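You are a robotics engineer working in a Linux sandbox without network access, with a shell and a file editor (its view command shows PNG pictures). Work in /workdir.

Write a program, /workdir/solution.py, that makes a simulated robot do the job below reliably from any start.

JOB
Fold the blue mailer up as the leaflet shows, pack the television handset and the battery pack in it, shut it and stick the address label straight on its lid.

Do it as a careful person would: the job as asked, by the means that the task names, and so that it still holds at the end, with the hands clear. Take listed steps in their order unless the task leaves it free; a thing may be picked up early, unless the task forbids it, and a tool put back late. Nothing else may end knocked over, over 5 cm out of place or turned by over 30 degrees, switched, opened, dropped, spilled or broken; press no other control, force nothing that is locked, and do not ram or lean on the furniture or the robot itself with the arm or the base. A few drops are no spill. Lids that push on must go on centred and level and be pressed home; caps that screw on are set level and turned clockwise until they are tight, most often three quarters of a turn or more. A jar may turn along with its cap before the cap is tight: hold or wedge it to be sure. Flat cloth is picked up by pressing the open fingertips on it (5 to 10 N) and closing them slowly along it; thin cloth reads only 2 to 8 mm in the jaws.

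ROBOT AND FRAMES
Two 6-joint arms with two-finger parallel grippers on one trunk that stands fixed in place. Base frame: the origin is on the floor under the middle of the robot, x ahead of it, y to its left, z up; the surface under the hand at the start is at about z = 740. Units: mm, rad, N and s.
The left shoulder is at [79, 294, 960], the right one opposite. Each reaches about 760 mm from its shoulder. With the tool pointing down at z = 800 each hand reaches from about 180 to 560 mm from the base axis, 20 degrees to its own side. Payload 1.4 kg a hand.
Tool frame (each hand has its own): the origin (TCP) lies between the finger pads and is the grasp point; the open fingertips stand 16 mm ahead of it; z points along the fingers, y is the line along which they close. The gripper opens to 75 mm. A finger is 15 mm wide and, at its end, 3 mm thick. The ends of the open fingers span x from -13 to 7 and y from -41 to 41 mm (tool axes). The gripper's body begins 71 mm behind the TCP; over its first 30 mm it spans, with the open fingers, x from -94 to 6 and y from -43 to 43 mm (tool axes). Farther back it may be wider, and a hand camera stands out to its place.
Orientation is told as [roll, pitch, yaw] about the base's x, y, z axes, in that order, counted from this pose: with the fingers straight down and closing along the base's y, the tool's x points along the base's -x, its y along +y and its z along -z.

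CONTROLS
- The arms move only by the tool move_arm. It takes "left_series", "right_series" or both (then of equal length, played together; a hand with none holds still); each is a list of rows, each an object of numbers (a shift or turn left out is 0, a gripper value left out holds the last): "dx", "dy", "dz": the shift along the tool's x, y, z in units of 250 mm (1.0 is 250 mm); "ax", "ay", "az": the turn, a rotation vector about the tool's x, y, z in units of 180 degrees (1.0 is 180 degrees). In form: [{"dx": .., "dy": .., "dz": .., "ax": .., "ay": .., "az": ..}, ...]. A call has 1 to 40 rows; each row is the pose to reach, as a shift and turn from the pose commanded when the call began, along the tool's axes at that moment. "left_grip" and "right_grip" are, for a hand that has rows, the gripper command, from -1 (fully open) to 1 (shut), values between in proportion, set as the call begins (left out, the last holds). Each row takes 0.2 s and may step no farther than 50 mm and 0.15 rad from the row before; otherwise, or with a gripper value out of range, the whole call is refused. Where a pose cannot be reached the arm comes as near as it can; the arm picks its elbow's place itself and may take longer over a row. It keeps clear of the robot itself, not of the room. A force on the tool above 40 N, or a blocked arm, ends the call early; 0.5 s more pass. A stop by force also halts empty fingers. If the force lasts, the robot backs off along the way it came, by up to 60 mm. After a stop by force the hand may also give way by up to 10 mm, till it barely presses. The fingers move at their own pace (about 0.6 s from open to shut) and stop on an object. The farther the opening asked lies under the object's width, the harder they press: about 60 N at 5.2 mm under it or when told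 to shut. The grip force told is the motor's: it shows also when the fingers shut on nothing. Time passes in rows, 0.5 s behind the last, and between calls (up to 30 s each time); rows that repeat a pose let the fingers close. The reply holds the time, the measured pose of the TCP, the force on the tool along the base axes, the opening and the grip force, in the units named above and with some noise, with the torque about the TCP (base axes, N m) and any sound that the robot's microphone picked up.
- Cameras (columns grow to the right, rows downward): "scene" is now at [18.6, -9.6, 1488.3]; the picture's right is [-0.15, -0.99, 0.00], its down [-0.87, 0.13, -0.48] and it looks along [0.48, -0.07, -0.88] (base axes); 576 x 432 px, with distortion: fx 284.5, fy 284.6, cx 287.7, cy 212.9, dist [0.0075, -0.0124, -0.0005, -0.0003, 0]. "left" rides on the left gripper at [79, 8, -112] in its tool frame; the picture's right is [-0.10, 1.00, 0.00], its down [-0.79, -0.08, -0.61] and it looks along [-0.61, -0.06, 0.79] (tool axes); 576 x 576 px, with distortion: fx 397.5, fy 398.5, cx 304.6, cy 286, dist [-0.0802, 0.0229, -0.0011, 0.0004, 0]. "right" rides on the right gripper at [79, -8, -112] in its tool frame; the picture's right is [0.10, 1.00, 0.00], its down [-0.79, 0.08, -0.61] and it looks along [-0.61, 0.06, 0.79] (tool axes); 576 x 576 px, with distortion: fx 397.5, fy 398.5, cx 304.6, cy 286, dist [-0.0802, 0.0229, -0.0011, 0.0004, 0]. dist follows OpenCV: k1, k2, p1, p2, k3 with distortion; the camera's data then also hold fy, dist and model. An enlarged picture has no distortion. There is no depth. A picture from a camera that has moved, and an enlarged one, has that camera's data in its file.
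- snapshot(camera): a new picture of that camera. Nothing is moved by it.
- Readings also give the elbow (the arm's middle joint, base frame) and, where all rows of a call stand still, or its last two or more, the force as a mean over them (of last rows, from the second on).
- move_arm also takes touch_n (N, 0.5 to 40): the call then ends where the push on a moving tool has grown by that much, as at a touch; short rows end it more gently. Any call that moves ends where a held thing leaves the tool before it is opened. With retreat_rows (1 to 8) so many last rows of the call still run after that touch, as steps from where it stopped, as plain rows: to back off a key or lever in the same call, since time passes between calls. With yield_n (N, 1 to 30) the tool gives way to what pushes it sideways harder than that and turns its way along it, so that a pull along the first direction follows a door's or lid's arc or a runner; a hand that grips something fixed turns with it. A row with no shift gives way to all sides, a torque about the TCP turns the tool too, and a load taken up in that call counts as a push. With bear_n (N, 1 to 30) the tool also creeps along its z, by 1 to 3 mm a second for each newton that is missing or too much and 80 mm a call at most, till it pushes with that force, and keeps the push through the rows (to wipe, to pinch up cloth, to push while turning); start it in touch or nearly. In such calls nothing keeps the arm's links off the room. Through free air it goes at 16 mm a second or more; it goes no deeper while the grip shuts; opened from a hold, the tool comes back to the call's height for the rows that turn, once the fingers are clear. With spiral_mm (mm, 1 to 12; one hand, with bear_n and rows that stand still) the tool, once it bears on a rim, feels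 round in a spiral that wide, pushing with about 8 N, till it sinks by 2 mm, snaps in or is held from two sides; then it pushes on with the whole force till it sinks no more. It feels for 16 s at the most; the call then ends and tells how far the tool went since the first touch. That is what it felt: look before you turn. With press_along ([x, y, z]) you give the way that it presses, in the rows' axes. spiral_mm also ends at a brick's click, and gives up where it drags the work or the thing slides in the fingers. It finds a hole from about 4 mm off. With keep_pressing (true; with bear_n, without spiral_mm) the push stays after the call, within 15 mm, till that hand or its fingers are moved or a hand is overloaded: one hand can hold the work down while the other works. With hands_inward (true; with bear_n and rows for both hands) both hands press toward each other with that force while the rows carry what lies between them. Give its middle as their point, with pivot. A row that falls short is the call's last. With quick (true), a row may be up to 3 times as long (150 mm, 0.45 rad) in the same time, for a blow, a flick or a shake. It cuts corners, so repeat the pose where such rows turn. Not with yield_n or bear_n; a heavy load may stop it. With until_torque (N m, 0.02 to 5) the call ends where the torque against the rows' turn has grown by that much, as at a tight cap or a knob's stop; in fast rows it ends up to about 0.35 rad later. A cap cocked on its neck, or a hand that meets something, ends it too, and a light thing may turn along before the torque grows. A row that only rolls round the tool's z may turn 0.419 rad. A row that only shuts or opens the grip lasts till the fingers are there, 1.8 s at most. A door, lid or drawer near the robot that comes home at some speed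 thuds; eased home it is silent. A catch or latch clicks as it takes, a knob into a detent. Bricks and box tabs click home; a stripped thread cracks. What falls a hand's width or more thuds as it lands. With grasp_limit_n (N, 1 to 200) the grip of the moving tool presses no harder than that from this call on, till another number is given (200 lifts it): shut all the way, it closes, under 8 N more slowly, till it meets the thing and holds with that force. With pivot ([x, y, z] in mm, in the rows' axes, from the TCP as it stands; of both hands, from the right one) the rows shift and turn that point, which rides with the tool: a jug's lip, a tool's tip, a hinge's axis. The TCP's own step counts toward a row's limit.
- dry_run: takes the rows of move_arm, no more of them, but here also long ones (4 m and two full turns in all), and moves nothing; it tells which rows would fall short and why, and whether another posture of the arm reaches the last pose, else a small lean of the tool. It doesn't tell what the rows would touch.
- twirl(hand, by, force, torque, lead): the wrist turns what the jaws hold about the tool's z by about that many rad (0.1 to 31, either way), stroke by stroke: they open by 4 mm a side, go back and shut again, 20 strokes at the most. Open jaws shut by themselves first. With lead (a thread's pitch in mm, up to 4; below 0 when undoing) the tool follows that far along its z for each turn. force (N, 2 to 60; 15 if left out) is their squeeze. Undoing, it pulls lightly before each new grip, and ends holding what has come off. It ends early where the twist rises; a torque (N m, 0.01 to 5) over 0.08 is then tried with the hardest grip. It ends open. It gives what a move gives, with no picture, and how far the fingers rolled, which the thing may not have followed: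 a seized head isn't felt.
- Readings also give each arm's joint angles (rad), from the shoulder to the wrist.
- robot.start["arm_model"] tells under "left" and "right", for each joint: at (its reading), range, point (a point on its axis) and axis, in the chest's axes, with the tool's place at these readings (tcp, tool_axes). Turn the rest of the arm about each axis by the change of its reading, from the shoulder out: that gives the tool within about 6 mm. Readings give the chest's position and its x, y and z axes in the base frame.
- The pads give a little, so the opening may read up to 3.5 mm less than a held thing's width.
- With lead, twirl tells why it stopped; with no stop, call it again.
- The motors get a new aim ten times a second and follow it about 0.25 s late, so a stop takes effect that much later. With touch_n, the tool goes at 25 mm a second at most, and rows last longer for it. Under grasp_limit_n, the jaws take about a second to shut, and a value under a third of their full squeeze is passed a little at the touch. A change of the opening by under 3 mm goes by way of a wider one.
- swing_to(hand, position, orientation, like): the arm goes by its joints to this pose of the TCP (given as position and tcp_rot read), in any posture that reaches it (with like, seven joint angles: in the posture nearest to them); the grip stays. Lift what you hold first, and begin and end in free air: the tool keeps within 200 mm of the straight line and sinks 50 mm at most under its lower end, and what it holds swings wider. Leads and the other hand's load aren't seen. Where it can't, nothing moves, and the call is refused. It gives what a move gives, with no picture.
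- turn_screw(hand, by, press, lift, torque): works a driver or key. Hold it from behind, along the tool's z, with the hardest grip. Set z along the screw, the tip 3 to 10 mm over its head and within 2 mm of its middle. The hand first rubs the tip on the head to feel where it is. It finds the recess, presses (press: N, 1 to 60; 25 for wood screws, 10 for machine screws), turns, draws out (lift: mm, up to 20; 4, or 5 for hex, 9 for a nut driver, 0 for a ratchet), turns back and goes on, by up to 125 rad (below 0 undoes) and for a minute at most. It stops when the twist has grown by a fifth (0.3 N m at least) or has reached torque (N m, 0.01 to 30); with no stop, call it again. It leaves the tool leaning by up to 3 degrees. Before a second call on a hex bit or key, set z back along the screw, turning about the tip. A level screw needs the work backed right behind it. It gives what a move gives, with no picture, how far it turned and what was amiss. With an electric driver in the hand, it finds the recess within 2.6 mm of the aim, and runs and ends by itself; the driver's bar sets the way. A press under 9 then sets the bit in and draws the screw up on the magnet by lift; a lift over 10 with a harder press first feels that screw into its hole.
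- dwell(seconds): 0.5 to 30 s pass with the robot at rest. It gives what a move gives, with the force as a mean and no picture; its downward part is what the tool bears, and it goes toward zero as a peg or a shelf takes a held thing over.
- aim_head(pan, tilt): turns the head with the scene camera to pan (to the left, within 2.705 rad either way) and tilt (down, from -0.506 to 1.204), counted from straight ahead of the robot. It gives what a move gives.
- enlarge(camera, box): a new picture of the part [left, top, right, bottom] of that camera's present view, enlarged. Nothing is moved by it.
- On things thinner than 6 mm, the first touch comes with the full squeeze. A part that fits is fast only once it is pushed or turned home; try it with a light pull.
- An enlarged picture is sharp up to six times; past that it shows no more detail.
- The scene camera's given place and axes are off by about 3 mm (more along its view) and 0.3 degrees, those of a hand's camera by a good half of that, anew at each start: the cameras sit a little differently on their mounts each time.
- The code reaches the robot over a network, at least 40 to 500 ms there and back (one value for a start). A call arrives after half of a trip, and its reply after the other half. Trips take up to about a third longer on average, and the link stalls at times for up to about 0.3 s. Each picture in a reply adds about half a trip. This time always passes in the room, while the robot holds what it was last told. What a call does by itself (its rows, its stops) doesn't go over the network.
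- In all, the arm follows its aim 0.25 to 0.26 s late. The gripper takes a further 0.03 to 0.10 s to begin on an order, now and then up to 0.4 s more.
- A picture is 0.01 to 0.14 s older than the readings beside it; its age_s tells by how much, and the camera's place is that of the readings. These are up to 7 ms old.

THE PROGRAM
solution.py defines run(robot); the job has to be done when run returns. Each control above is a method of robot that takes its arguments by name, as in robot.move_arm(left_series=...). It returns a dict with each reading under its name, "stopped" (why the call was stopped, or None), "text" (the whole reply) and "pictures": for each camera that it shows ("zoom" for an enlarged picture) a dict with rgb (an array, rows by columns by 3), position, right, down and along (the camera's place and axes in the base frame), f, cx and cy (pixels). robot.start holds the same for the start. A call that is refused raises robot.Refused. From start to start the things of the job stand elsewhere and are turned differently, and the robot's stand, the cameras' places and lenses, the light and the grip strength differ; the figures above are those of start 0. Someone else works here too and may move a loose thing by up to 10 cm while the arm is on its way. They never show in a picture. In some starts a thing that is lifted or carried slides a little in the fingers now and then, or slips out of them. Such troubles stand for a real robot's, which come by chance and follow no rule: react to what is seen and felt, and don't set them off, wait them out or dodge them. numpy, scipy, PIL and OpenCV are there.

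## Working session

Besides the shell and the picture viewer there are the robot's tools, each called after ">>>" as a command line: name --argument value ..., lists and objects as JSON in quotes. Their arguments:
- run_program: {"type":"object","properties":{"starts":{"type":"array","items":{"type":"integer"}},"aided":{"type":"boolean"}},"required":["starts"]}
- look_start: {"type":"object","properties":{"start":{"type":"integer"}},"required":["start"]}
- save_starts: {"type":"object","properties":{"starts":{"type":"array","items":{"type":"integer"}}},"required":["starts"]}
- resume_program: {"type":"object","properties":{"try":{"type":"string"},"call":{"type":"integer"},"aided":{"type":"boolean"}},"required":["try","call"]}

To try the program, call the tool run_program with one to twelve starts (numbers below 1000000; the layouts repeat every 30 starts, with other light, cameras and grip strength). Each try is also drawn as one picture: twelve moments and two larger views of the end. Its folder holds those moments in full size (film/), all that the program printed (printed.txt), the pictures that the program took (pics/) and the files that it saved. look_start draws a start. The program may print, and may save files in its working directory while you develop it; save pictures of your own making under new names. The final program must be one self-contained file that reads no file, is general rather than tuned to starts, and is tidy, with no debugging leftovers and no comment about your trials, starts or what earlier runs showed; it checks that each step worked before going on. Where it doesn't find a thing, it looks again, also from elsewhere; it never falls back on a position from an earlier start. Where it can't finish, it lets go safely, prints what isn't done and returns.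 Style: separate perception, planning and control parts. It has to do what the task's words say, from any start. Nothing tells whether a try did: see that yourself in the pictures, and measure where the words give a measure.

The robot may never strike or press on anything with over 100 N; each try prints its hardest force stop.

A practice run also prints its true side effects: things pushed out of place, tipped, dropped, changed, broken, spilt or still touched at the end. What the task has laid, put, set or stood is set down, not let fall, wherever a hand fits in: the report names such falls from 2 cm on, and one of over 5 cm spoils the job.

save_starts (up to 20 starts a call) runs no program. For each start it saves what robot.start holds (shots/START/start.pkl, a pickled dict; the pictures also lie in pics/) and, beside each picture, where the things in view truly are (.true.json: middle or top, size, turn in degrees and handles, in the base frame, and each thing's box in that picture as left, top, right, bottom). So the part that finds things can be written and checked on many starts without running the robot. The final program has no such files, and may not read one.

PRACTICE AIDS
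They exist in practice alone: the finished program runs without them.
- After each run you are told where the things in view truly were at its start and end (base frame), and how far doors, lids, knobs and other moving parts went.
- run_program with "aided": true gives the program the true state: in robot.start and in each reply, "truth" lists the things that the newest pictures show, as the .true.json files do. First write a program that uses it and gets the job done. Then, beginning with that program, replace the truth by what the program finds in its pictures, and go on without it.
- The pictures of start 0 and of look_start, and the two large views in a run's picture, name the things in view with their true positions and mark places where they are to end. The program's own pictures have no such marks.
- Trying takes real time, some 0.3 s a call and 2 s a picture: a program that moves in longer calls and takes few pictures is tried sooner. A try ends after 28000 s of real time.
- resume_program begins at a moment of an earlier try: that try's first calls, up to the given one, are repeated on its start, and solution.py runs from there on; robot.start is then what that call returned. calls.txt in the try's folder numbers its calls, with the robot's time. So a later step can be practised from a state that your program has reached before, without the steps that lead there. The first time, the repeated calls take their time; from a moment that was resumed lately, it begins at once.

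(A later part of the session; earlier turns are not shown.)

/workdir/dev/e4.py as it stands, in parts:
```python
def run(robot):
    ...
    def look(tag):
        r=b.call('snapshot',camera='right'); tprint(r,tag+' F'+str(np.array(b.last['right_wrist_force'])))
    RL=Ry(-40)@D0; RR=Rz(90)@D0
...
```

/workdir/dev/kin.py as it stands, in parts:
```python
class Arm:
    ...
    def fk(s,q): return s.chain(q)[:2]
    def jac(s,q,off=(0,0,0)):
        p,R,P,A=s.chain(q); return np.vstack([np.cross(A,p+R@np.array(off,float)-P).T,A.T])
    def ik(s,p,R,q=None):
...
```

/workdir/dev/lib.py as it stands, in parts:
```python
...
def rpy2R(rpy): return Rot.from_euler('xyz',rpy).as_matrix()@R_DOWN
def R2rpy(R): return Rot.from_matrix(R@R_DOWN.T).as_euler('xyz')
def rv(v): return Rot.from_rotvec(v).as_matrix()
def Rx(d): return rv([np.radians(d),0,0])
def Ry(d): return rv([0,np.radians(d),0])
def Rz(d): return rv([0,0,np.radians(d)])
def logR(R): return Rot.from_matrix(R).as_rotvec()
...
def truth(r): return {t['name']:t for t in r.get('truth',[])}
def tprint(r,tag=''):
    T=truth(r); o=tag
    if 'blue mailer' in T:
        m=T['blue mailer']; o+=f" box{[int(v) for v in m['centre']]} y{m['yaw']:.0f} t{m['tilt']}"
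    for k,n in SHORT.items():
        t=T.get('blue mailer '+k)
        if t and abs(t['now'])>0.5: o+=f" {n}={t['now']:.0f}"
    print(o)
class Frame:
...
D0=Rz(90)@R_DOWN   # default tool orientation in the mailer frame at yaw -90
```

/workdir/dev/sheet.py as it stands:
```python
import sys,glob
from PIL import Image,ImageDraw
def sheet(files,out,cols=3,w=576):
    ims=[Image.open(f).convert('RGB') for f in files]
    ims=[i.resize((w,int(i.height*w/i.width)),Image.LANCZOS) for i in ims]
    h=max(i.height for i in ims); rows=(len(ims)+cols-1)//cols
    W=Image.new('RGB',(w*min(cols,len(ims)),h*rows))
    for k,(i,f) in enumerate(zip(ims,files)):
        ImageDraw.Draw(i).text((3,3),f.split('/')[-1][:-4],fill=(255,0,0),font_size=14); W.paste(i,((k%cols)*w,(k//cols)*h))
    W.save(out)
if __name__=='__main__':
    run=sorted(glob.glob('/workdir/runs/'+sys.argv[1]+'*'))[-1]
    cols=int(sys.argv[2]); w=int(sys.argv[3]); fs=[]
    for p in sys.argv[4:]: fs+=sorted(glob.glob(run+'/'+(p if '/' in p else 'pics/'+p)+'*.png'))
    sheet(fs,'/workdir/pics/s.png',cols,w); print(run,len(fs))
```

```bash
cd /workdir; cat > dev/ctl.py <<'EOF'
STIFFNESS=np.array([80,80,80,10,10,10.])*1000
FRICTION=np.array([350,1050,950,70,70,70.])
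TIP=np.array([1.,0,16])
class Way:
    "a pose of the point `at` of the tool, with the force it is to exert there"
    def __init__(s,p,R,F=(0,0,0),at=TIP,T=(0,0,0)): s.p=np.array(p,float); s.R=R; s.F=np.array(F,float); s.at=np.array(at,float); s.T=np.array(T,float)
    @property
    def tcp(s): return s.p-s.R@s.at
    def but(s,dp=(0,0,0),F=None,R=None): return Way(s.p+dp,s.R if R is None else R,s.F if F is None else F,s.at,s.T if F is None else (0,0,0))
    def toward(s,o,t):
        p=s.tcp+s.R@o.at
        return Way(p+(o.p-p)*t,s.R@rv(logR(s.R.T@o.R)*t),s.F+(o.F-s.F)*t,o.at,s.T+(o.T-s.T)*t)
class Unreachable(Exception): pass
class Hand:
    def __init__(s,name,start):
        s.name=name; s.arm=Arm(start['arm_model'][name]); s.offset=np.zeros(6); s.drift=np.zeros(6)
        s.read(start); s.resync()
    def read(s,r):
        n=s.name; s.seen=(np.array(r[n+'_position'],float),rpy2R(r[n+'_tcp_rot']))
        s.q=s.arm.ik(*s.seen,np.array(r[n+'_joint angles'])[s.arm.k])[0]
        s.force=np.array(r[n+'_wrist_force'],float); s.torque=np.array(r[n+'_torque'],float); s.gap=r[n+'_finger_gap']
    def pose(s): return s.arm.fk(s.q+s.offset)
    def point(s,at=TIP): p,R=s.pose(); return p+R@np.array(at,float)
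    def felt_aim(s): return s.q-s.arm.jac(s.q).T@np.r_[s.force,s.torque*1000]/STIFFNESS
    def resync(s):
        s.aim=s.arm.fk(s.felt_aim()); s.goal=s.q.copy(); p,R=s.pose(); s.way=Way(p+R@TIP,R)
    def rows(s,ways):
        q=s.goal; drift=s.drift; out=[]
        for w in ways:
            q1,err=s.arm.ik(w.tcp,w.R,q+s.offset); q1=q1-s.offset
            drift=np.clip(drift+(q1-q)/0.004,-1,1); q=q1
            qc=q+(s.arm.jac(q+s.offset,w.at).T@np.r_[w.F,w.T]+FRICTION*drift)/STIFFNESS
            over=np.maximum(s.arm.lim[:,0]+0.02-qc,qc-s.arm.lim[:,1]+0.02)
            if err>1 or over.max()>0: print('LIMIT',s.name,w.p,round(err,1),np.degrees(qc))
            qc=np.clip(qc,s.arm.lim[:,0]+0.02,s.arm.lim[:,1]-0.02)
            out.append((s.arm.fk(qc),q,drift,w))
        return out
def apart(a,b): return np.linalg.norm(a[0]-b[0]),np.linalg.norm(logR(a[1].T@b[1]))
class Body:
    def __init__(s,robot,start=None):
        s.robot=robot; s.last=start or robot.start; s.left=Hand('left',s.last); s.right=Hand('right',s.last); s.hands={'left':s.left,'right':s.right}; s.n=0; s.t0=time.time()
    def call(s,name,**k):
        r=getattr(s.robot,name)(**k); s.n+=1
        if 'left_position' in r:
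            s.last=r
            for h in s.hands.values(): h.read(r)
            for line in r['text'].split('\n'):
                if not line.startswith(('t:','left_','right_','chest','head','left joints','right joints')): print('   >',line[:300])
        return r
    def swing(s,h,w):
        h=s.hands[h]; q=h.arm.ik(w.tcp,w.R,h.q+h.offset)[0]-h.offset; p,R=h.arm.fk(q)
        r=s.call('swing_to',hand=h.name,position=p.tolist(),orientation=R2rpy(R).tolist())
        h.aim=(p,R); h.goal=h.q.copy(); h.way=w; h.drift=np.zeros(6); return r
    def go(s,left=None,right=None,step=30,turn=0.11,hold=1,grip=None,**k):
        grip=grip or {}
        legs={n:([w] if isinstance(w,Way) else list(w)) for n,w in(('left',left),('right',right)) if w is not None}
        for n in grip: legs.setdefault(n,[s.hands[n].way])
        m=max(map(len,legs.values()))
        legs={n:[s.hands[n].way]+w+[w[-1]]*(m-len(w)) for n,w in legs.items()}
        ways={n:[] for n in legs}
        for i in range(m):
            c=1
            for w in legs.values():
                a,b=w[i],w[i+1]; d,t=apart((a.tcp,a.R),(b.tcp,b.R))
                c=max(c,d/step,t/turn,np.linalg.norm(a.F-b.F)/5)
            c=int(np.ceil(c))
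            for n,w in legs.items(): ways[n]+=[w[i].toward(w[i+1],j/c) for j in range(1,c+1)]
        plan={n:s.hands[n].rows(w) for n,w in ways.items()}
        rows={n:[] for n in plan}; prev={n:s.hands[n].aim for n in plan}
        for i in range(len(next(iter(plan.values())))):
            c=int(np.ceil(max(max(d/48,t/0.145,1) for d,t in(apart(prev[n],plan[n][i][0]) for n in plan))))
            for n in plan:
                (p0,R0),(p1,R1)=prev[n],plan[n][i][0]; a=logR(R0.T@R1)
                rows[n]+=[((p0+(p1-p0)*j/c,R0@rv(a*j/c)),)+plan[n][i][1:] for j in range(1,c+1)]; prev[n]=(p1,R1)
        for n in rows: rows[n]+=rows[n][-1:]*hold
        for a in range(0,len(next(iter(rows.values()))),40):
            kw=dict(k,**{n+'_grip':float(g) for n,g in grip.items()})
            for n in rows:
                p0,R0=s.hands[n].aim
                kw[n+'_series']=[dict(zip(('dx','dy','dz','ax','ay','az'),np.r_[R0.T@(p-p0)/250,logR(R0.T@R)/np.pi].tolist())) for (p,R),*_ in rows[n][a:a+40]]
            r=s.call('move_arm',**kw); lost=False
            for n in rows:
                h=s.hands[n]; h.aim,h.goal,h.drift,h.way=rows[n][a:a+40][-1]
                d,t=apart(h.aim,h.arm.fk(h.felt_aim()))
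                if r['stopped'] or d>12 or t>0.06: print('RESYNC',n,r['stopped'],round(d,1),round(t,3)); h.resync(); lost=True
            if lost: break
        return r
    def show(s,tag,hs=('left','right'),M=None):
        o=f'[{s.n}] t={s.last["t"]:.0f} {tag}'
        for n in hs:
            h=s.hands[n]; p=h.point(h.way.at); Q=np.eye(3) if M is None else M.R.T
            o+=f' | {n[0]} {p if M is None else Q@(p-M.c)} e{Q@(p-h.way.p)} r{np.degrees(Q@logR(h.pose()[1]@h.way.R.T))} F{Q@h.force} g{h.gap:.0f}'
        print(o)
def W(M,q,R,F=(0,0,0),at=TIP,T=(0,0,0)): return Way(M.p(*q),M.R@R,M.R@np.array(F,float),at,M.R@np.array(T,float))
EOF
cat > dev/e6.py <<'EOF'
def run(robot):
    b=Body(robot); m=truth(robot.start)['blue mailer']; M=Frame(m['centre'],m['yaw'])
    b.right.offset=np.radians([-0.39,0.54,-0.61,1.64,0.94,5.43]); b.left.offset=np.radians([1.61,-0.31,1.52,-4.2,2.5,0.26])
    def look(tag):
        r=b.call('snapshot',camera='left'); tprint(r,tag+' F'+str(M.R.T@b.right.force)+str(M.R.T@(b.right.point()-M.c)))
    RL=Ry(-40)@Rz(-90)@D0; RR=Ry(15)@Rz(90)@D0
    b.swing('right',W(M,(60,-130,160),RR)); b.swing('left',W(M,(-50,20,150),RL))
    b.go(left=W(M,(-40,15,15),RL),grip={'left':1,'right':1}); b.show('above',M=M)
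    b.go(left=[W(M,(-40,15,2),RL),W(M,(-40,15,2),RL,(0,0,-20))],step=8); b.show('press',M=M)
    at=(8,0,16)
    P=lambda v,w,F=(0,0,0):W(M,(45,v,w),RR,F,at)
    A=lambda a,r,F=(0,0,0):P(-54-3-r*np.cos(np.radians(a)),r*np.sin(np.radians(a)),F)
    b.go(right=[P(-128,30),P(-128,5),P(-128,0,(0,0,-1.5))],step=20); b.show('down',['right'],M)
    b.go(right=[P(-117.5,0,(0,0,-1)),P(-117.5,0,(0,6,0))],step=6); b.show('push',['right'],M); look('0')
    for a0,a1 in((5,10),(15,20),(25,40)):
        b.go(right=[A(a,60.5,(0,6*np.cos(np.radians(a)),1)) for a in range(a0,a1+1,5)],step=6); look(f'{a1}')
    b.go(right=[A(a,45) for a in range(50,81,10)],step=10); look('80')
    b.go(right=A(10,80),step=20); look('rel')
    b.call('dwell',seconds=20); look('rel 20s')
    for top in(110,140,170):
        b.go(right=[A(a,48) for a in range(20,top+1,10)],step=15); look(f'{top}')
        b.go(right=[A(a,48) for a in range(top,19,-10)],step=15); look('rel')
    b.call('dwell',seconds=30); look('rel 30s')
    b.go(right=[A(a,48) for a in range(20,171,10)],step=15); b.call('dwell',seconds=20); look('held')
    b.go(right=[A(a,48) for a in range(170,19,-10)],step=15); look('rel')
    print(time.time()-b.t0)
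EOF
cat dev/lib.py dev/kin.py dev/ctl.py dev/e6.py > solution.py
```

```text
(no output)
```

>>> run_program --starts '[7]' --aided true

```text
start 7: the program ran to its end; ended at 122 s after 38 calls; force stops 1, the hardest at 40 N; side effects: order is still touched; picture: runs/009_start7/film.png
truly, at the start (base frame, mm): blue mailer middle [387.0, -64.0, 741.0], turned -100.0 degrees; television handset middle [358.0, 300.0, 749.0], turned 136.0 degrees; blue mailer inside top [391.0, -65.0, 743.0], turned -100.0 degrees; battery pack middle [279.0, 124.0, 748.0], turned 176.0 degrees; address label middle [358.0, -464.0, 815.0], turned -115.0 degrees; blue mailer right front ear middle [285.0, -167.0, 741.0], turned to -0.0 degrees (shut 90.0, open 0.0); blue mailer right outer wall middle [365.0, -191.0, 741.0], turned to -0.0 degrees (shut 90.0, open 0.0); blue mailer front wall middle [304.0, -50.0, 741.0], turned to 0.0 degrees (shut 90.0, open 0.0); blue mailer right wall top middle [359.0, -225.0, 741.0], turned to 0.0 degrees (shut 90.0, open 0.0); blue mailer right inner wall middle [353.0, -257.0, 741.0], turned to 0.0 degrees (shut 90.0, open 0.0); blue mailer right back ear middle [448.0, -196.0, 741.0], turned to 0.0 degrees (shut 90.0, open 0.0); blue mailer left front ear middle [326.0, 67.0, 741.0], turned to -0.0 degrees (shut 90.0, open 0.0); blue mailer back wall middle [470.0, -79.0, 741.0], turned to -0.0 degrees (shut 90.0, open 0.0); blue mailer left outer wall middle [409.0, 63.0, 741.0], turned to -0.0 degrees (shut 90.0, open 0.0); blue mailer left wall top middle [415.0, 96.0, 741.0], turned to 0.0 degrees (shut 90.0, open 0.0); blue mailer left inner wall middle [421.0, 129.0, 741.0], turned to 0.0 degrees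 (shut 90.0, open 0.0)
truly, at the end (base frame, mm): blue mailer middle [397.0, -58.0, 741.0], turned -100.0 degrees; television handset middle [358.0, 300.0, 749.0], turned 136.0 degrees; blue mailer inside top [401.0, -59.0, 743.0], turned -100.0 degrees; battery pack middle [279.0, 124.0, 748.0], turned 176.0 degrees; blue mailer front wall middle [314.0, -44.0, 742.0], turned to 0.1 degrees (shut 90.0, open 0.0); blue mailer right front ear middle [295.0, -161.0, 742.0], turned to -0.0 degrees (shut 90.0, open 0.0); blue mailer left outer wall middle [419.0, 69.0, 742.0], turned to 0.0 degrees (shut 90.0, open 0.0); blue mailer back wall middle [480.0, -72.0, 741.0], turned to -0.0 degrees (shut 90.0, open 0.0); blue mailer left back ear middle [499.0, 45.0, 742.0], turned to 0.0 degrees (shut 90.0, open 0.0); blue mailer left wall top middle [425.0, 102.0, 742.0], turned to -0.0 degrees (shut 90.0, open 0.0); blue mailer left front ear middle [335.0, 73.0, 742.0], turned to 0.0 degrees (shut 90.0, open 0.0); blue mailer left inner wall middle [430.0, 135.0, 742.0], turned to -0.0 degrees (shut 90.0, open 0.0); blue mailer right outer wall middle [375.0, -185.0, 742.0], turned to 0.0 degrees (shut 90.0, open 0.0); blue mailer right wall top middle [369.0, -219.0, 742.0], turned to -0.0 degrees (shut 90.0, open 0.0); blue mailer lid middle [562.0, -87.0, 741.0], turned to 0.0 degrees (shut 90.0, open 0.0); blue mailer left lid wing middle [581.0, 21.0, 742.0], turned to 0.0 degrees (shut 90.0, open 0.0)
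truly, parts that move: blue mailer right front ear turns from 90 (shut) to 0 (open) degrees: -0 at the start, -0 to -0 on the way, -0 at the end; blue mailer right outer wall turns from 90 (shut) to 0 (open) degrees: -0 at the start, -0 to -0 on the way, 0 at the end; blue mailer front wall turns from 90 (shut) to 0 (open) degrees: 0 at the start, 0 to 0.1 on the way, 0.1 at the end; blue mailer right wall top turns from 90 (shut) to 0 (open) degrees: 0 at the start, 0 to 0 on the way, -0 at the end; blue mailer right inner wall turns from 90 (shut) to 0 (open) degrees: 0 at the start, 0 to 0 on the way, -0 at the end; blue mailer right back ear turns from 90 (shut) to 0 (open) degrees: 0 at the start, 0 to 0.2 on the way, 0.2 at the end; blue mailer left front ear turns from 90 (shut) to 0 (open) degrees: -0 at the start, -0 to -0 on the way, 0 at the end; blue mailer back wall turns from 90 (shut) to 0 (open) degrees: -0 at the start, -0 to -0 on the way, -0 at the end
3  1.4  1.8] g0 | r [  60.6 -131.5  159.5] e[0. 0. 0.] r[0. 0. 0.] F[-1.4  2.2  0.5] g0
[4] t=7 press | l [-48.7   8.1  -4.3] e[-8.7 -6.9 -6.3] r[-1.3  1.8  0.6] F[-1.3 -0.  22.6] g0 | r [  60.7 -131.6  159.5] e[ 0.1 -0.1  0. ] r[-0.1 -0.   0. ] F[-1.4  1.8  1.2] g0
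RESYNC right None 34.0 0.096
[5] t=10 down | r [  21.  -111.8    5.8] e[0. 0. 0.] r[0. 0. 0.] F[0.4 0.4 1.1] g0
[6] t=12 push | r [  31.  -107.6    3.2] e[-14.    9.9   3.2] r[2.4 2.6 0.4] F[-2.  -5.2  6.2] g0
0 F[-2.  -5.2  6.2][  24.3 -107.7    5.3] box[387, -64, 741] y-100 t0
10 F[-0.8 -0.2 -2.5][ 22.8 -78.   21.2] box[387, -64, 741] y-100 t0
RESYNC right None 20.2 0.077
20 F[ 1.6 -2.5 -1.5][ 24.2 -76.7  32.1] box[387, -64, 741] y-100 t0
40 F[ 1.1 -1.1 -1.7][ 41.3 -85.7  46.5] box[387, -64, 741] y-100 t0
80 F[ 2.8 -2.9  0.9][ 55.4 -80.6  38.7] box[387, -64, 741] y-100 t0
RESYNC right None 47.1 0.176
rel F[-1.9  2.3 -1.1][  58.5 -154.1   14.8] box[387, -64, 741] y-100 t0
rel 20s F[-1.6  0.8 -2. ][  58.9 -154.8   14.9] box[387, -64, 741] y-100 t0
RESYNC right None 47.5 0.184
110 F[ 1.9 -2.9  1. ][ 21.2 -28.5  60.5] box[387, -64, 741] y-100 t0
RESYNC right None 26.4 0.101
rel F[-0.2  0.6  0.8][  56.6 -125.2   16.5] box[387, -64, 741] y-100 t0
RESYNC right None 42.2 0.166
140 F[ 11.  -13.2  12.9][ 35.  -43.   46.2] box[387, -64, 741] y-100 t0
   > stops so far: 1, the hardest at 40 N
   > stopped in row 4 (right hand): the force on the tool passed its limit at 40 N (the readings are from after the stop); the commanded pose is now the measured one
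RESYNC right stopped in row 4 (right hand): the force on the tool passed its limit at 40 N (the readings are from after the stop); the commanded pose is now the measured one 64.5 0.112
rel F[ 1.7 -0.3  0.1][ 58.2 -53.3  31.3] box[387, -65, 741] y-100 t0
   > stops so far: 1, the hardest at 40 N
170 F[ 7.5 -9.6 13.8][ 39.5 -28.2  28.6] box[394, -59, 741] y-100 t0
   > stops so far: 1, the hardest at 40 N
RESYNC right None 14.3 0.051
rel F[0.4 1.3 1.2][  53.  -109.    14.5] box[394, -59, 741] y-100 t0
   > stops so far: 1, the hardest at 40 N
rel 30s F[ 1.4 -0.1  1.7][  54.1 -110.6   13. ] box[392, -61, 741] y-100 t0
   > stops so far: 1, the hardest at 40 N
RESYNC right None 18.3 0.08
   > stops so far: 1, the hardest at 40 N
held F[  9.6 -10.1  15. ][ 28.6 -18.7  35.4] box[399, -55, 741] y-100 t0
   > stops so far: 1, the hardest at 40 N
RESYNC right None 15.0 0.076
rel F[0.5 1.  1. ][  43.3 -117.2   17.8] box[397, -58, 741] y-100 t0
205.99604964256287
```

```bash
cd /workdir; python3 dev/sheet.py 009 6 280 '0[1-9]*left'
```

```text
/workdir/runs/009_start7 15
```

View /workdir/pics/s.png

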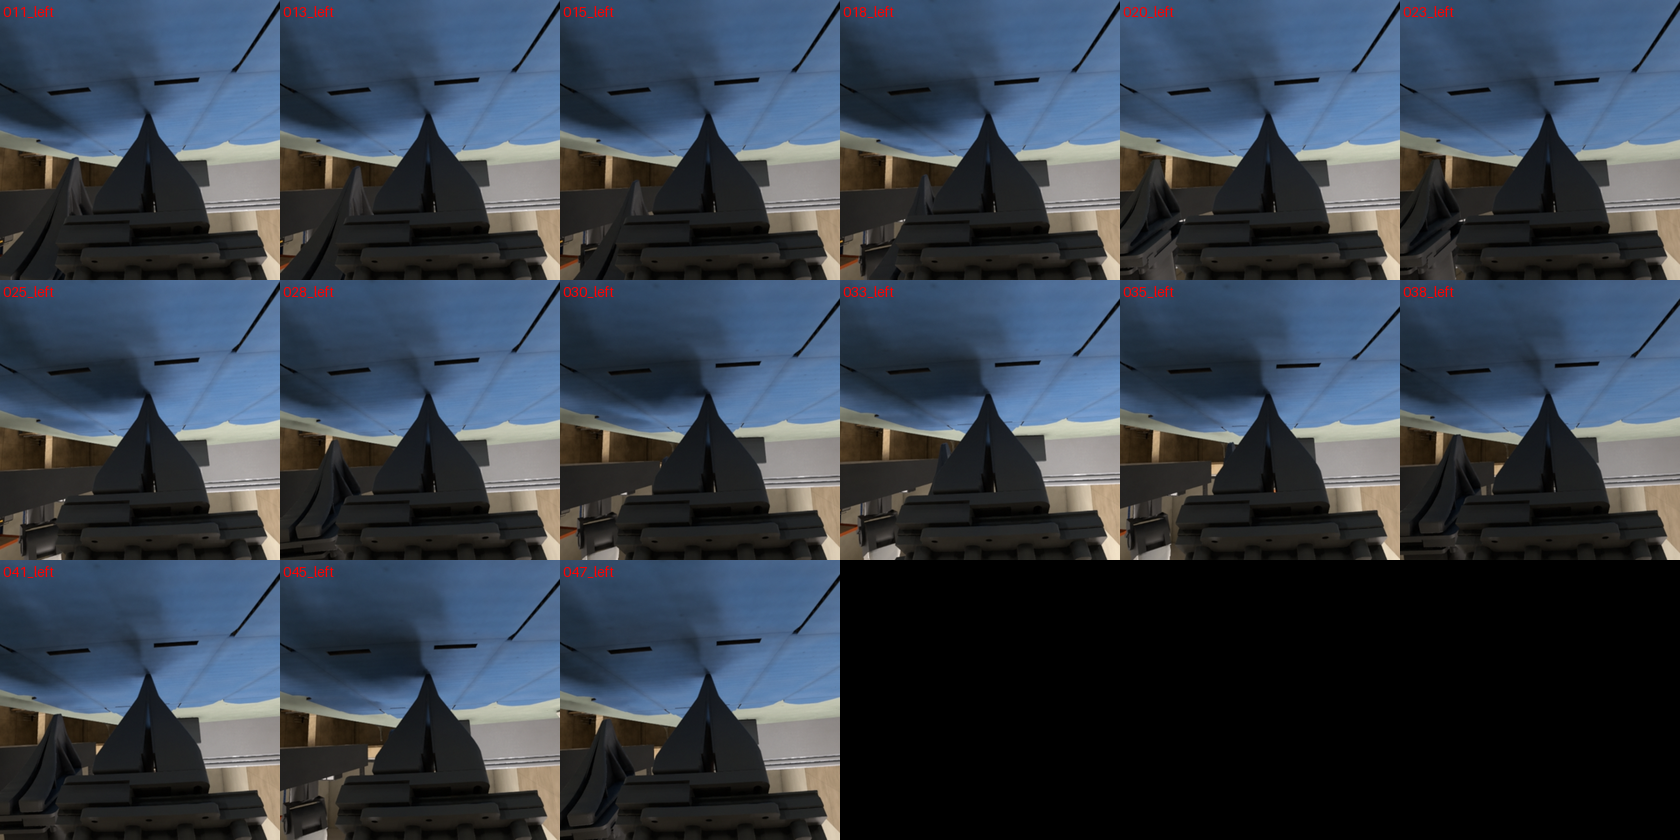

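```bash
cd /workdir; head -12 runs/009_start7/printed.txt; python3 dev/sheet.py 009 3 500 'film/00' 'film/01' 'film/05'
```

```text
RESYNC right None 18.2 0.081
[3] t=5 above | l [-42.   13.2  15.9] e[-2.  -1.8  0.9] r[-0.5  0.1  0.1] F[-0.3  1.4  1.8] g0 | r [  60.6 -131.5  159.5] e[0. 0. 0.] r[0. 0. 0.] F[-1.4  2.2  0.5] g0
[4] t=7 press | l [-48.7   8.1  -4.3] e[-8.7 -6.9 -6.3] r[-1.3  1.8  0.6] F[-1.3 -0.  22.6] g0 | r [  60.7 -131.6  159.5] e[ 0.1 -0.1  0. ] r[-0.1 -0.   0. ] F[-1.4  1.8  1.2] g0
RESYNC right None 34.0 0.096
[5] t=10 down | r [  21.  -111.8    5.8] e[0. 0. 0.] r[0. 0. 0.] F[0.4 0.4 1.1] g0
[6] t=12 push | r [  31.  -107.6    3.2] e[-14.    9.9   3.2] r[2.4 2.6 0.4] F[-2.  -5.2  6.2] g0
0 F[-2.  -5.2  6.2][  24.3 -107.7    5.3] box[387, -64, 741] y-100 t0
10 F[-0.8 -0.2 -2.5][ 22.8 -78.   21.2] box[387, -64, 741] y-100 t0
RESYNC right None 20.2 0.077
20 F[ 1.6 -2.5 -1.5][ 24.2 -76.7  32.1] box[387, -64, 741] y-100 t0
40 F[ 1.1 -1.1 -1.7][ 41.3 -85.7  46.5] box[387, -64, 741] y-100 t0
80 F[ 2.8 -2.9  0.9][ 55.4 -80.6  38.7] box[387, -64, 741] y-100 t0
/workdir/runs/009_start7 3
```

View /workdir/pics/s.png

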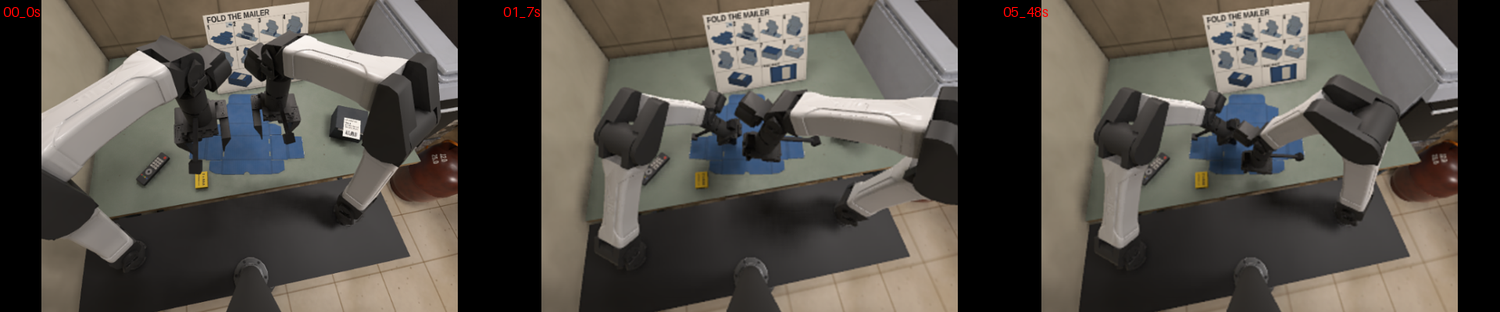

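```bash
cd /workdir; python3 - <<'EOF'
s=open('dev/ctl.py').read()
s=s.replace("""    def felt_aim(s): return s.q-s.arm.jac(s.q).T@np.r_[s.force,s.torque*1000]/STIFFNESS
""","")
s=s.replace("s.aim=s.arm.fk(s.felt_aim());","s.aim=s.seen;")
s=s.replace("""                d,t=apart(h.aim,h.arm.fk(h.felt_aim()))
                if r['stopped'] or d>12 or t>0.06: print('RESYNC',n,r['stopped'],round(d,1),round(t,3)); h.resync(); lost=True""","""                if r['stopped']: h.resync(); lost=True""")
s=s.replace("'left joints','right joints'))","'left joints','right joints','stops so far'))")
open('dev/ctl.py','w').write(s)
s=open('dev/e6.py').read()
s=s.replace("RL=Ry(-40)@Rz(-90)@D0","RL=Ry(-35)@Rx(-15)@D0").replace("b.call('snapshot',camera='left')","b.call('snapshot',camera='right')").replace("seconds=20","seconds=8").replace("seconds=30","seconds=8")
open('dev/e6.py','w').write(s)
EOF
cat dev/lib.py dev/kin.py dev/ctl.py dev/e6.py > solution.py
```

```text
(no output)
```

>>> run_program --starts '[7]' --aided true

```text
start 7: the program ran to its end; ended at 75 s after 38 calls; force stops 0; side effects: order is still touched; picture: runs/010_start7/film.png
truly, at the start (base frame, mm): blue mailer middle [387.0, -64.0, 741.0], turned -100.0 degrees; television handset middle [358.0, 300.0, 749.0], turned 136.0 degrees; blue mailer inside top [391.0, -65.0, 743.0], turned -100.0 degrees; battery pack middle [279.0, 124.0, 748.0], turned 176.0 degrees; address label middle [358.0, -464.0, 815.0], turned -115.0 degrees; blue mailer right front ear middle [285.0, -167.0, 741.0], turned to -0.0 degrees (shut 90.0, open 0.0); blue mailer right outer wall middle [365.0, -191.0, 741.0], turned to -0.0 degrees (shut 90.0, open 0.0); blue mailer front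 wall middle [304.0, -50.0, 741.0], turned to 0.0 degrees (shut 90.0, open 0.0); blue mailer right wall top middle [359.0, -225.0, 741.0], turned to 0.0 degrees (shut 90.0, open 0.0); blue mailer right inner wall middle [353.0, -257.0, 741.0], turned to 0.0 degrees (shut 90.0, open 0.0); blue mailer right back ear middle [448.0, -196.0, 741.0], turned to 0.0 degrees (shut 90.0, open 0.0); blue mailer left front ear middle [326.0, 67.0, 741.0], turned to -0.0 degrees (shut 90.0, open 0.0); blue mailer back wall middle [470.0, -79.0, 741.0], turned to -0.0 degrees (shut 90.0, open 0.0); blue mailer left outer wall middle [409.0, 63.0, 741.0], turned to -0.0 degrees (shut 90.0, open 0.0); blue mailer left wall top middle [415.0, 96.0, 741.0], turned to 0.0 degrees (shut 90.0, open 0.0); blue mailer left inner wall middle [421.0, 129.0, 741.0], turned to 0.0 degrees (shut 90.0, open 0.0)
truly, at the end (base frame, mm): blue mailer middle [388.0, -65.0, 741.0], turned -100.0 degrees; television handset middle [358.0, 300.0, 749.0], turned 136.0 degrees; blue mailer inside top [392.0, -65.0, 743.0], turned -100.0 degrees; battery pack middle [279.0, 124.0, 748.0], turned 176.0 degrees; blue mailer front wall middle [305.0, -51.0, 742.0], turned to 0.0 degrees (shut 90.0, open 0.0); blue mailer left outer wall middle [409.0, 62.0, 742.0], turned to 0.5 degrees (shut 90.0, open 0.0); blue mailer right front ear middle [286.0, -168.0, 742.0], turned to -0.0 degrees (shut 90.0, open 0.0); blue mailer back wall middle [471.0, -79.0, 741.0], turned to 0.0 degrees (shut 90.0, open 0.0); blue mailer left back ear middle [489.0, 38.0, 742.0], turned to 0.0 degrees (shut 90.0, open 0.0); blue mailer left wall top middle [415.0, 96.0, 742.0], turned to -0.0 degrees (shut 90.0, open 0.0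); blue mailer left front ear middle [326.0, 66.0, 742.0], turned to 0.0 degrees (shut 90.0, open 0.0); blue mailer right outer wall middle [366.0, -192.0, 742.0], turned to 0.1 degrees (shut 90.0, open 0.0); blue mailer left inner wall middle [420.0, 129.0, 742.0], turned to -0.0 degrees (shut 90.0, open 0.0); blue mailer right wall top middle [361.0, -225.0, 742.0], turned to -0.0 degrees (shut 90.0, open 0.0); blue mailer left lid wing middle [571.0, 15.0, 741.0], turned to 0.0 degrees (shut 90.0, open 0.0); blue mailer lid middle [553.0, -93.0, 742.0], turned to -0.0 degrees (shut 90.0, open 0.0)
truly, parts that move: blue mailer right front ear turns from 90 (shut) to 0 (open) degrees: -0 at the start, -0 to -0 on the way, -0 at the end; blue mailer right outer wall turns from 90 (shut) to 0 (open) degrees: -0 at the start, -0 to 0.1 on the way, 0.1 at the end; blue mailer front wall turns from 90 (shut) to 0 (open) degrees: 0 at the start, 0 to 7.2 on the way, 0 at the end; blue mailer right wall top turns from 90 (shut) to 0 (open) degrees: 0 at the start, 0 to 0 on the way, -0 at the end; blue mailer right inner wall turns from 90 (shut) to 0 (open) degrees: 0 at the start, 0 to 0 on the way, 0 at the end; blue mailer right back ear turns from 90 (shut) to 0 (open) degrees: 0 at the start, 0 to 0 on the way, 0 at the end; blue mailer left front ear turns from 90 (shut) to 0 (open) degrees: -0 at the start, -0 to -0 on the way, 0 at the end; blue mailer back wall turns from 90 (shut) to 0 (open) degrees: -0 at the start, -0 to -0 on the way, 0 at the end
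LIMIT left [414. -20. 863.] 20.6 [26.4 75.7 17.3 92.6 49.7 11.7]
LIMIT left [412.7 -21.8 836. ] 0.0 [26.7 75.7 25.  88.6 49.7 11.6]
[3] t=5 above | l [-41.9  14.   17. ] e[-1.9 -1.   2. ] r[0.2 0.1 0. ] F[-2.8 -9.4  2.4] g0 | r [  60.4 -131.   160. ] e[ 0.4 -1.  -0. ] r[-0.3 -0.1 -0. ] F[-1.5  2.2  0.4] g0
[4] t=7 press | l [-45.8   9.6  -3.7] e[-5.8 -5.4 -5.7] r[-0.8  1.4 -0.2] F[-1.4 -0.  21.4] g0 | r [  60.4 -131.1  159.9] e[ 0.4 -1.1 -0.1] r[-0.3 -0.1 -0. ] F[-1.8  2.3  0.9] g0
[5] t=10 down | r [  49.1 -131.9    0.4] e[ 4.1 -3.9  0.4] r[-0.2 -0.7 -0.1] F[-0.2  0.8  7.1] g0
[6] t=11 push | r [  47.9 -116.9    1. ] e[2.9 0.6 1. ] r[ 0.2 -0.6 -0. ] F[ 2.3 -7.3  2.1] g0
0 F[ 2.3 -7.3  2.1][  41.1 -116.9    2.8] box[387, -64, 741] y-100 t0 Lo=1
10 F[ 0.  -5.3 -3.6][  41.3 -115.    11.2] box[387, -64, 741] y-100 t0 F=7 Lo=1
20 F[-0.5 -0.4 -0.5][ 22.8 -79.7  36.2] box[388, -65, 741] y-100 t0 Lo=1
40 F[ 0.2 -1.2 -1.1][ 25.5 -71.8  49.8] box[388, -65, 741] y-100 t0 Lo=1
80 F[ 1.3 -2.4  0.4][ 38.3 -65.3  44.2] box[388, -65, 741] y-100 t0 Lo=1
rel F[-1.   2.2 -0.9][  40.5 -136.9   15. ] box[388, -65, 741] y-100 t0 Lo=1
rel 20s F[-1.4  1.5 -1.4][  40.6 -137.3   15. ] box[388, -65, 741] y-100 t0 Lo=1
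110 F[ 3.1 -3.5  0.3][ 38.4 -41.8  46.7] box[388, -65, 741] y-100 t0 Lo=1
rel F[0.4 1.1 0.9][  41.3 -103.1   16.8] box[388, -65, 741] y-100 t0 Lo=1
140 F[ 1.5 -3.1  0.6][ 36.9 -20.2  31.5] box[388, -65, 741] y-100 t0 Lo=1
rel F[-0.7  1.7  0.6][  41.9 -103.6   15.6] box[388, -65, 741] y-100 t0 Lo=1
170 F[ 0.8 -3.   0.7][37.5 -9.1 12. ] box[388, -65, 741] y-100 t0
rel F[-0.   0.6  1.8][  41.5 -103.8   15.7] box[388, -65, 741] y-100 t0
rel 30s F[0.3 0.8 2. ][  41.9 -104.5   15.3] box[388, -65, 741] y-100 t0
held F[ 1.6 -2.1  0.9][38.4 -8.4 10.5] box[388, -65, 741] y-100 t0
rel F[0.4 1.2 1.6][  41.4 -103.9   15.6] box[388, -65, 741] y-100 t0
127.8272647857666
```

```bash
cd /workdir; python3 dev/sheet.py 010 6 280 '0[1-9]*right'
```

```text
/workdir/runs/010_start7 15
```

View /workdir/pics/s.png

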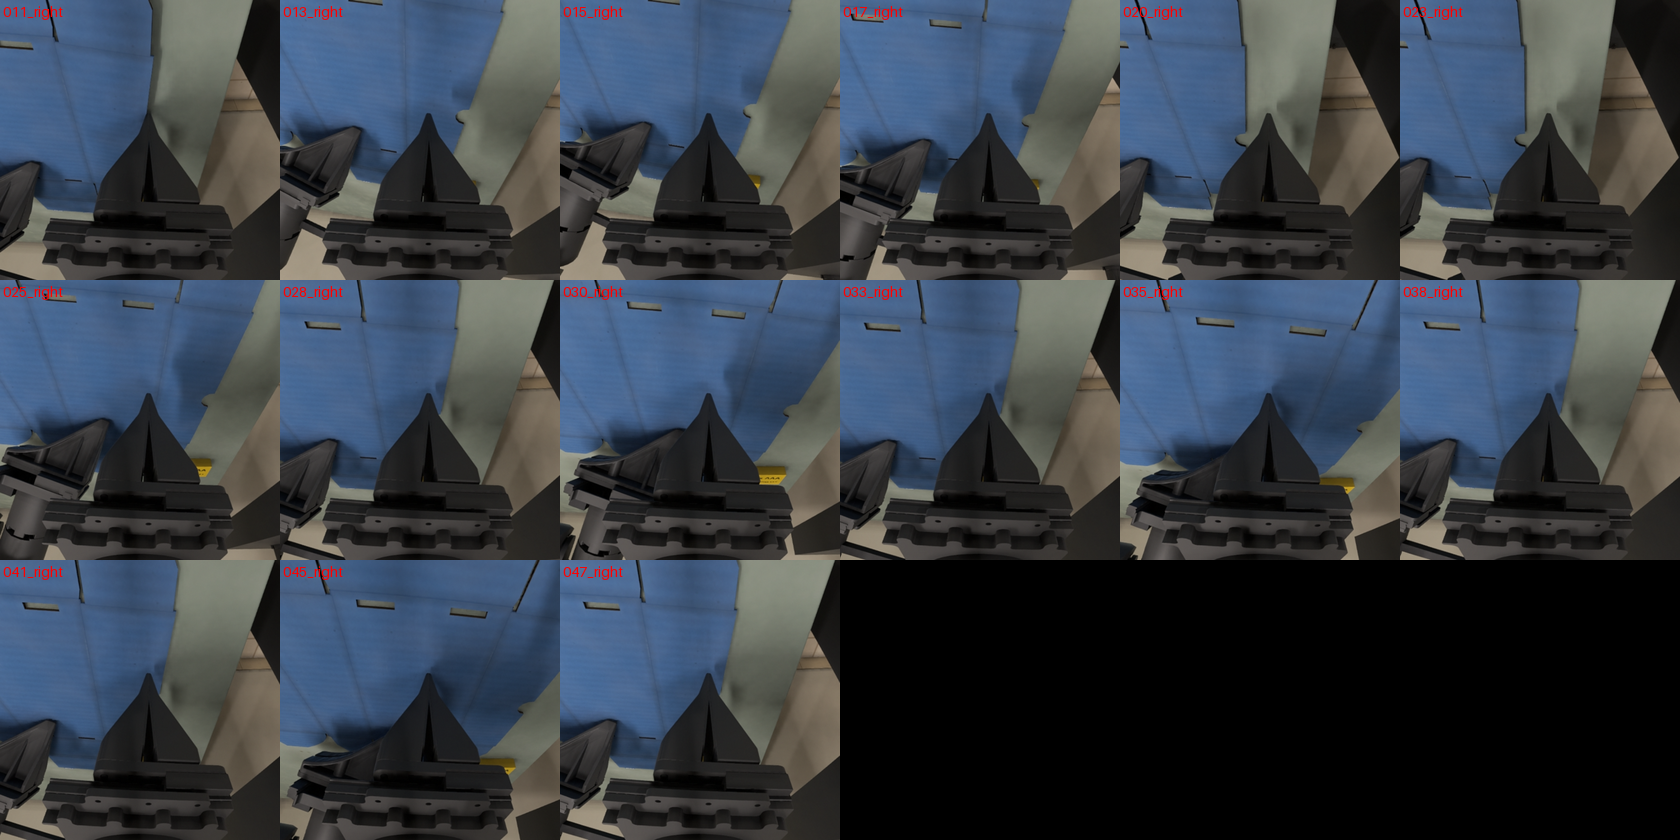

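```bash
cd /workdir; cat > dev/e6.py <<'EOF'
def run(robot):
    b=Body(robot); m=truth(robot.start)['blue mailer']; M=Frame(m['centre'],m['yaw'])
    b.right.offset=np.radians([-0.39,0.54,-0.61,1.64,0.94,5.43]); b.left.offset=np.radians([1.61,-0.31,1.52,-4.2,2.5,0.26])
    def look(tag):
        r=b.call('snapshot',camera='right'); tprint(r,tag+' F'+str(M.R.T@b.right.force)+str(M.R.T@(b.right.point()-M.c))); return truth(r).get('blue mailer front wall',{'now':50})['now']
    RL=Ry(-35)@D0; RR=Ry(15)@Rz(90)@D0
    b.swing('right',W(M,(60,-130,160),RR)); b.swing('left',W(M,(-50,10,100),RL))
    b.go(left=W(M,(-25,15,15),RL),grip={'left':1,'right':1})
    H=lambda F:W(M,(-25,15,1),RL,F)
    b.go(left=[H((0,0,0)),H((0,0,-24))],step=8); b.show('press',M=M)
    at=(8,0,16)
    P=lambda v,w,F=(0,0,0):W(M,(40,v,w),RR,F,at)
    def A(a,r,N=0,T=0):
        c,s=np.cos(np.radians(a)),np.sin(np.radians(a)); return P(-54-3-r*c,r*s,(0,N*c+T*s,-N*s+T*c))
    b.go(right=[P(-128,30),P(-128,5),P(-128,0,(0,0,-1.5))],step=20)
    b.go(right=[P(-117.5,0,(0,0,-1)),P(-117.5,0,(0,12,-1))],left=[H((0,0,-24)),H((0,-7,-24))],step=6); b.show('push',M=M)
    b.go(right=[A(a,60.5,12,min(3,a/4)) for a in range(5,46,5)],step=10); look('45')
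    b.go(right=[A(45,60.5),A(20,85)],left=H((0,0,-24)),step=20)
    if look('rel')<8: return
    b.call('dwell',seconds=8); look('rel 8s')
    for top in(90,130,165):
        b.go(right=[A(5,85),A(5,60)]+[A(a,48,0,3) for a in range(20,top+1,10)],step=15); look(f'{top}')
        b.go(right=[A(a,48) for a in range(top,19,-10)],step=15); look('rel')
    b.call('dwell',seconds=8); look('rel 8s')
    print(time.time()-b.t0)
EOF
cat dev/lib.py dev/kin.py dev/ctl.py dev/e6.py > solution.py
```

```text
(no output)
```

>>> run_program --starts '[7]' --aided true

```text
start 7: the program ran to its end; ended at 16 s after 10 calls; force stops 1, the hardest at 40 N; side effects: order is still touched; picture: runs/011_start7/film.png
truly, at the start (base frame, mm): blue mailer middle [387.0, -64.0, 741.0], turned -100.0 degrees; television handset middle [358.0, 300.0, 749.0], turned 136.0 degrees; blue mailer inside top [391.0, -65.0, 743.0], turned -100.0 degrees; battery pack middle [279.0, 124.0, 748.0], turned 176.0 degrees; address label middle [358.0, -464.0, 815.0], turned -115.0 degrees; blue mailer right front ear middle [285.0, -167.0, 741.0], turned to -0.0 degrees (shut 90.0, open 0.0); blue mailer right outer wall middle [365.0, -191.0, 741.0], turned to -0.0 degrees (shut 90.0, open 0.0); blue mailer front wall middle [304.0, -50.0, 741.0], turned to 0.0 degrees (shut 90.0, open 0.0); blue mailer right wall top middle [359.0, -225.0, 741.0], turned to 0.0 degrees (shut 90.0, open 0.0); blue mailer right inner wall middle [353.0, -257.0, 741.0], turned to 0.0 degrees (shut 90.0, open 0.0); blue mailer right back ear middle [448.0, -196.0, 741.0], turned to 0.0 degrees (shut 90.0, open 0.0); blue mailer left front ear middle [326.0, 67.0, 741.0], turned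 to -0.0 degrees (shut 90.0, open 0.0); blue mailer back wall middle [470.0, -79.0, 741.0], turned to -0.0 degrees (shut 90.0, open 0.0); blue mailer left outer wall middle [409.0, 63.0, 741.0], turned to -0.0 degrees (shut 90.0, open 0.0); blue mailer left wall top middle [415.0, 96.0, 741.0], turned to 0.0 degrees (shut 90.0, open 0.0); blue mailer left inner wall middle [421.0, 129.0, 741.0], turned to 0.0 degrees (shut 90.0, open 0.0)
truly, at the end (base frame, mm): blue mailer middle [421.0, -72.0, 741.0], turned -91.0 degrees; television handset middle [358.0, 300.0, 749.0], turned 136.0 degrees; blue mailer inside top [425.0, -72.0, 743.0], turned -91.0 degrees; battery pack middle [279.0, 124.0, 748.0], turned 176.0 degrees; blue mailer front wall middle [337.0, -70.0, 742.0], turned to 0.7 degrees (shut 90.0, open 0.0); blue mailer left front ear middle [340.0, 49.0, 742.0], turned to 0.0 degrees (shut 90.0, open 0.0); blue mailer left outer wall middle [424.0, 57.0, 742.0], turned to 0.0 degrees (shut 90.0, open 0.0); blue mailer left wall top middle [425.0, 91.0, 742.0], turned to 0.0 degrees (shut 90.0, open 0.0); blue mailer back wall middle [505.0, -74.0, 742.0], turned to 0.0 degrees (shut 90.0, open 0.0); blue mailer right front ear middle [335.0, -189.0, 742.0], turned to 0.2 degrees (shut 90.0, open 0.0); blue mailer left back ear middle [507.0, 45.0, 742.0], turned to 0.1 degrees (shut 90.0, open 0.0); blue mailer left inner wall middle [425.0, 124.0, 742.0], turned to -0.0 degrees (shut 90.0, open 0.0); blue mailer right outer wall middle [418.0, -201.0, 742.0], turned to 0.0 degrees (shut 90.0, open 0.0); blue mailer right back ear middle [501.0, -193.0, 742.0], turned to 0.0 degrees (shut 90.0, open 0.0); blue mailer right wall top middle [417.0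, -235.0, 742.0], turned to 0.0 degrees (shut 90.0, open 0.0); blue mailer lid middle [588.0, -76.0, 742.0], turned to 0.0 degrees (shut 90.0, open 0.0)
truly, parts that move: blue mailer right front ear turns from 90 (shut) to 0 (open) degrees: -0 at the start, -0 to 0.2 on the way, 0.2 at the end; blue mailer right outer wall turns from 90 (shut) to 0 (open) degrees: -0 at the start, -0 to 0.1 on the way, 0 at the end; blue mailer front wall turns from 90 (shut) to 0 (open) degrees: 0 at the start, 0 to 0.7 on the way, 0.7 at the end; blue mailer right wall top turns from 90 (shut) to 0 (open) degrees: 0 at the start, 0 to 0 on the way, 0 at the end; blue mailer right inner wall turns from 90 (shut) to 0 (open) degrees: 0 at the start, 0 to 0 on the way, 0 at the end; blue mailer right back ear turns from 90 (shut) to 0 (open) degrees: 0 at the start, 0 to 0 on the way, 0 at the end; blue mailer left front ear turns from 90 (shut) to 0 (open) degrees: -0 at the start, -0 to -0 on the way, 0 at the end; blue mailer back wall turns from 90 (shut) to 0 (open) degrees: -0 at the start, -0 to -0 on the way, 0 at the end
[4] t=6 press | l [-31.3  12.3  -6.1] e[-6.3 -2.7 -7.1] r[-0.2  1.6  0.3] F[-0.8 -1.2 24. ] g0 | r [  61.  -130.8  160. ] e[ 1.  -0.8 -0. ] r[-0.2 -0.1 -0.1] F[-2.6  2.   1. ] g0
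   > stopped in row 11 (right hand): the force on the tool passed its limit at 40 N (the readings are from after the stop); the commanded pose is now the measured one
[6] t=11 push | l [-29.8 -31.3   0.2] e[ -4.8 -46.3  -0.8] r[-8.6  1.9 -3.4] F[0.1 1.3 2. ] g0 | r [ 18.4 -49.2  16.7] e[-21.6  68.3  16.7] r[15.   3.4 -1.7] F[ 0.7 -1.  -0.5] g0
45 F[-0.5 -0.7 -2.3][ 21.2 -38.9  54.9] box[408, -66, 742] y-92 t0 F=1
rel F[-2.4  2.5 -0.3][  35.5 -138.7   29. ] box[421, -72, 741] y-91 t0 F=1
```

```bash
cd /workdir; python3 dev/sheet.py 011 5 300 '0[0-9][0-9]*right'
```

```text
/workdir/runs/011_start7 3
```

View /workdir/pics/s.png

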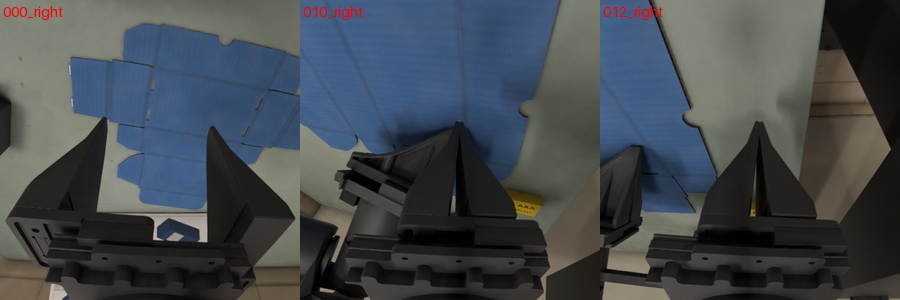

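```bash
cd /workdir; cat > dev/e7.py <<'EOF'
def run(robot):
    b=Body(robot); m=truth(robot.start)['blue mailer']; M=Frame(m['centre'],m['yaw'])
    b.right.offset=np.radians([-0.39,0.54,-0.61,1.64,0.94,5.43]); b.left.offset=np.radians([1.61,-0.31,1.52,-4.2,2.5,0.26])
    def look(tag):
        r=b.call('snapshot',camera='right'); tprint(r,tag+' F'+str(M.R.T@b.right.force)+str(M.R.T@(b.right.point()-M.c))); return truth(r).get('blue mailer right front ear',{'now':50})['now']
    RL=Ry(-25)@D0; RR=D0
    b.swing('right',W(M,(160,-78,120),RR)); b.swing('left',W(M,(-20,-75,100),RL))
    b.go(left=W(M,(-10,-75,15),RL),grip={'left':1,'right':1})
    H=lambda F:W(M,(-10,-75,1),RL,F)
    b.go(left=[H((0,0,0)),H((0,0,-18))],step=8); b.show('press',M=M)
    P=lambda u,w,F=(0,0,0):W(M,(u,-78,w),RR,F)
    def A(a,r,N=0,T=0):
        c,s=np.cos(np.radians(a)),np.sin(np.radians(a)); return P(95+3+r*c,r*s,(-N*c-T*s,0,-N*s+T*c))
    b.go(right=[P(156,30),P(156,5),P(156,0,(0,0,-2))],step=20)
    b.go(right=[P(147.5,0,(0,0,-2)),P(147.5,0,(-6,0,-2))],step=6); b.show('push',M=M)
    b.go(right=[A(a,49,6,min(1,a/8)) for a in range(5,46,5)],step=10); look('45')
    b.go(right=[A(45,49),A(20,75)],step=20)
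    if look('rel')<8: return
    b.call('dwell',seconds=8); look('rel 8s')
    for top in(90,130,165):
        b.go(right=[A(5,75),A(5,50)]+[A(a,38,0,1.5) for a in range(20,top+1,10)],step=15); look(f'{top}')
        b.go(right=[A(a,38) for a in range(top,19,-10)],step=15); look('rel')
    b.call('dwell',seconds=8); look('rel 8s')
    print(time.time()-b.t0)
EOF
cat dev/lib.py dev/kin.py dev/ctl.py dev/e7.py > solution.py
```

```text
(no output)
```

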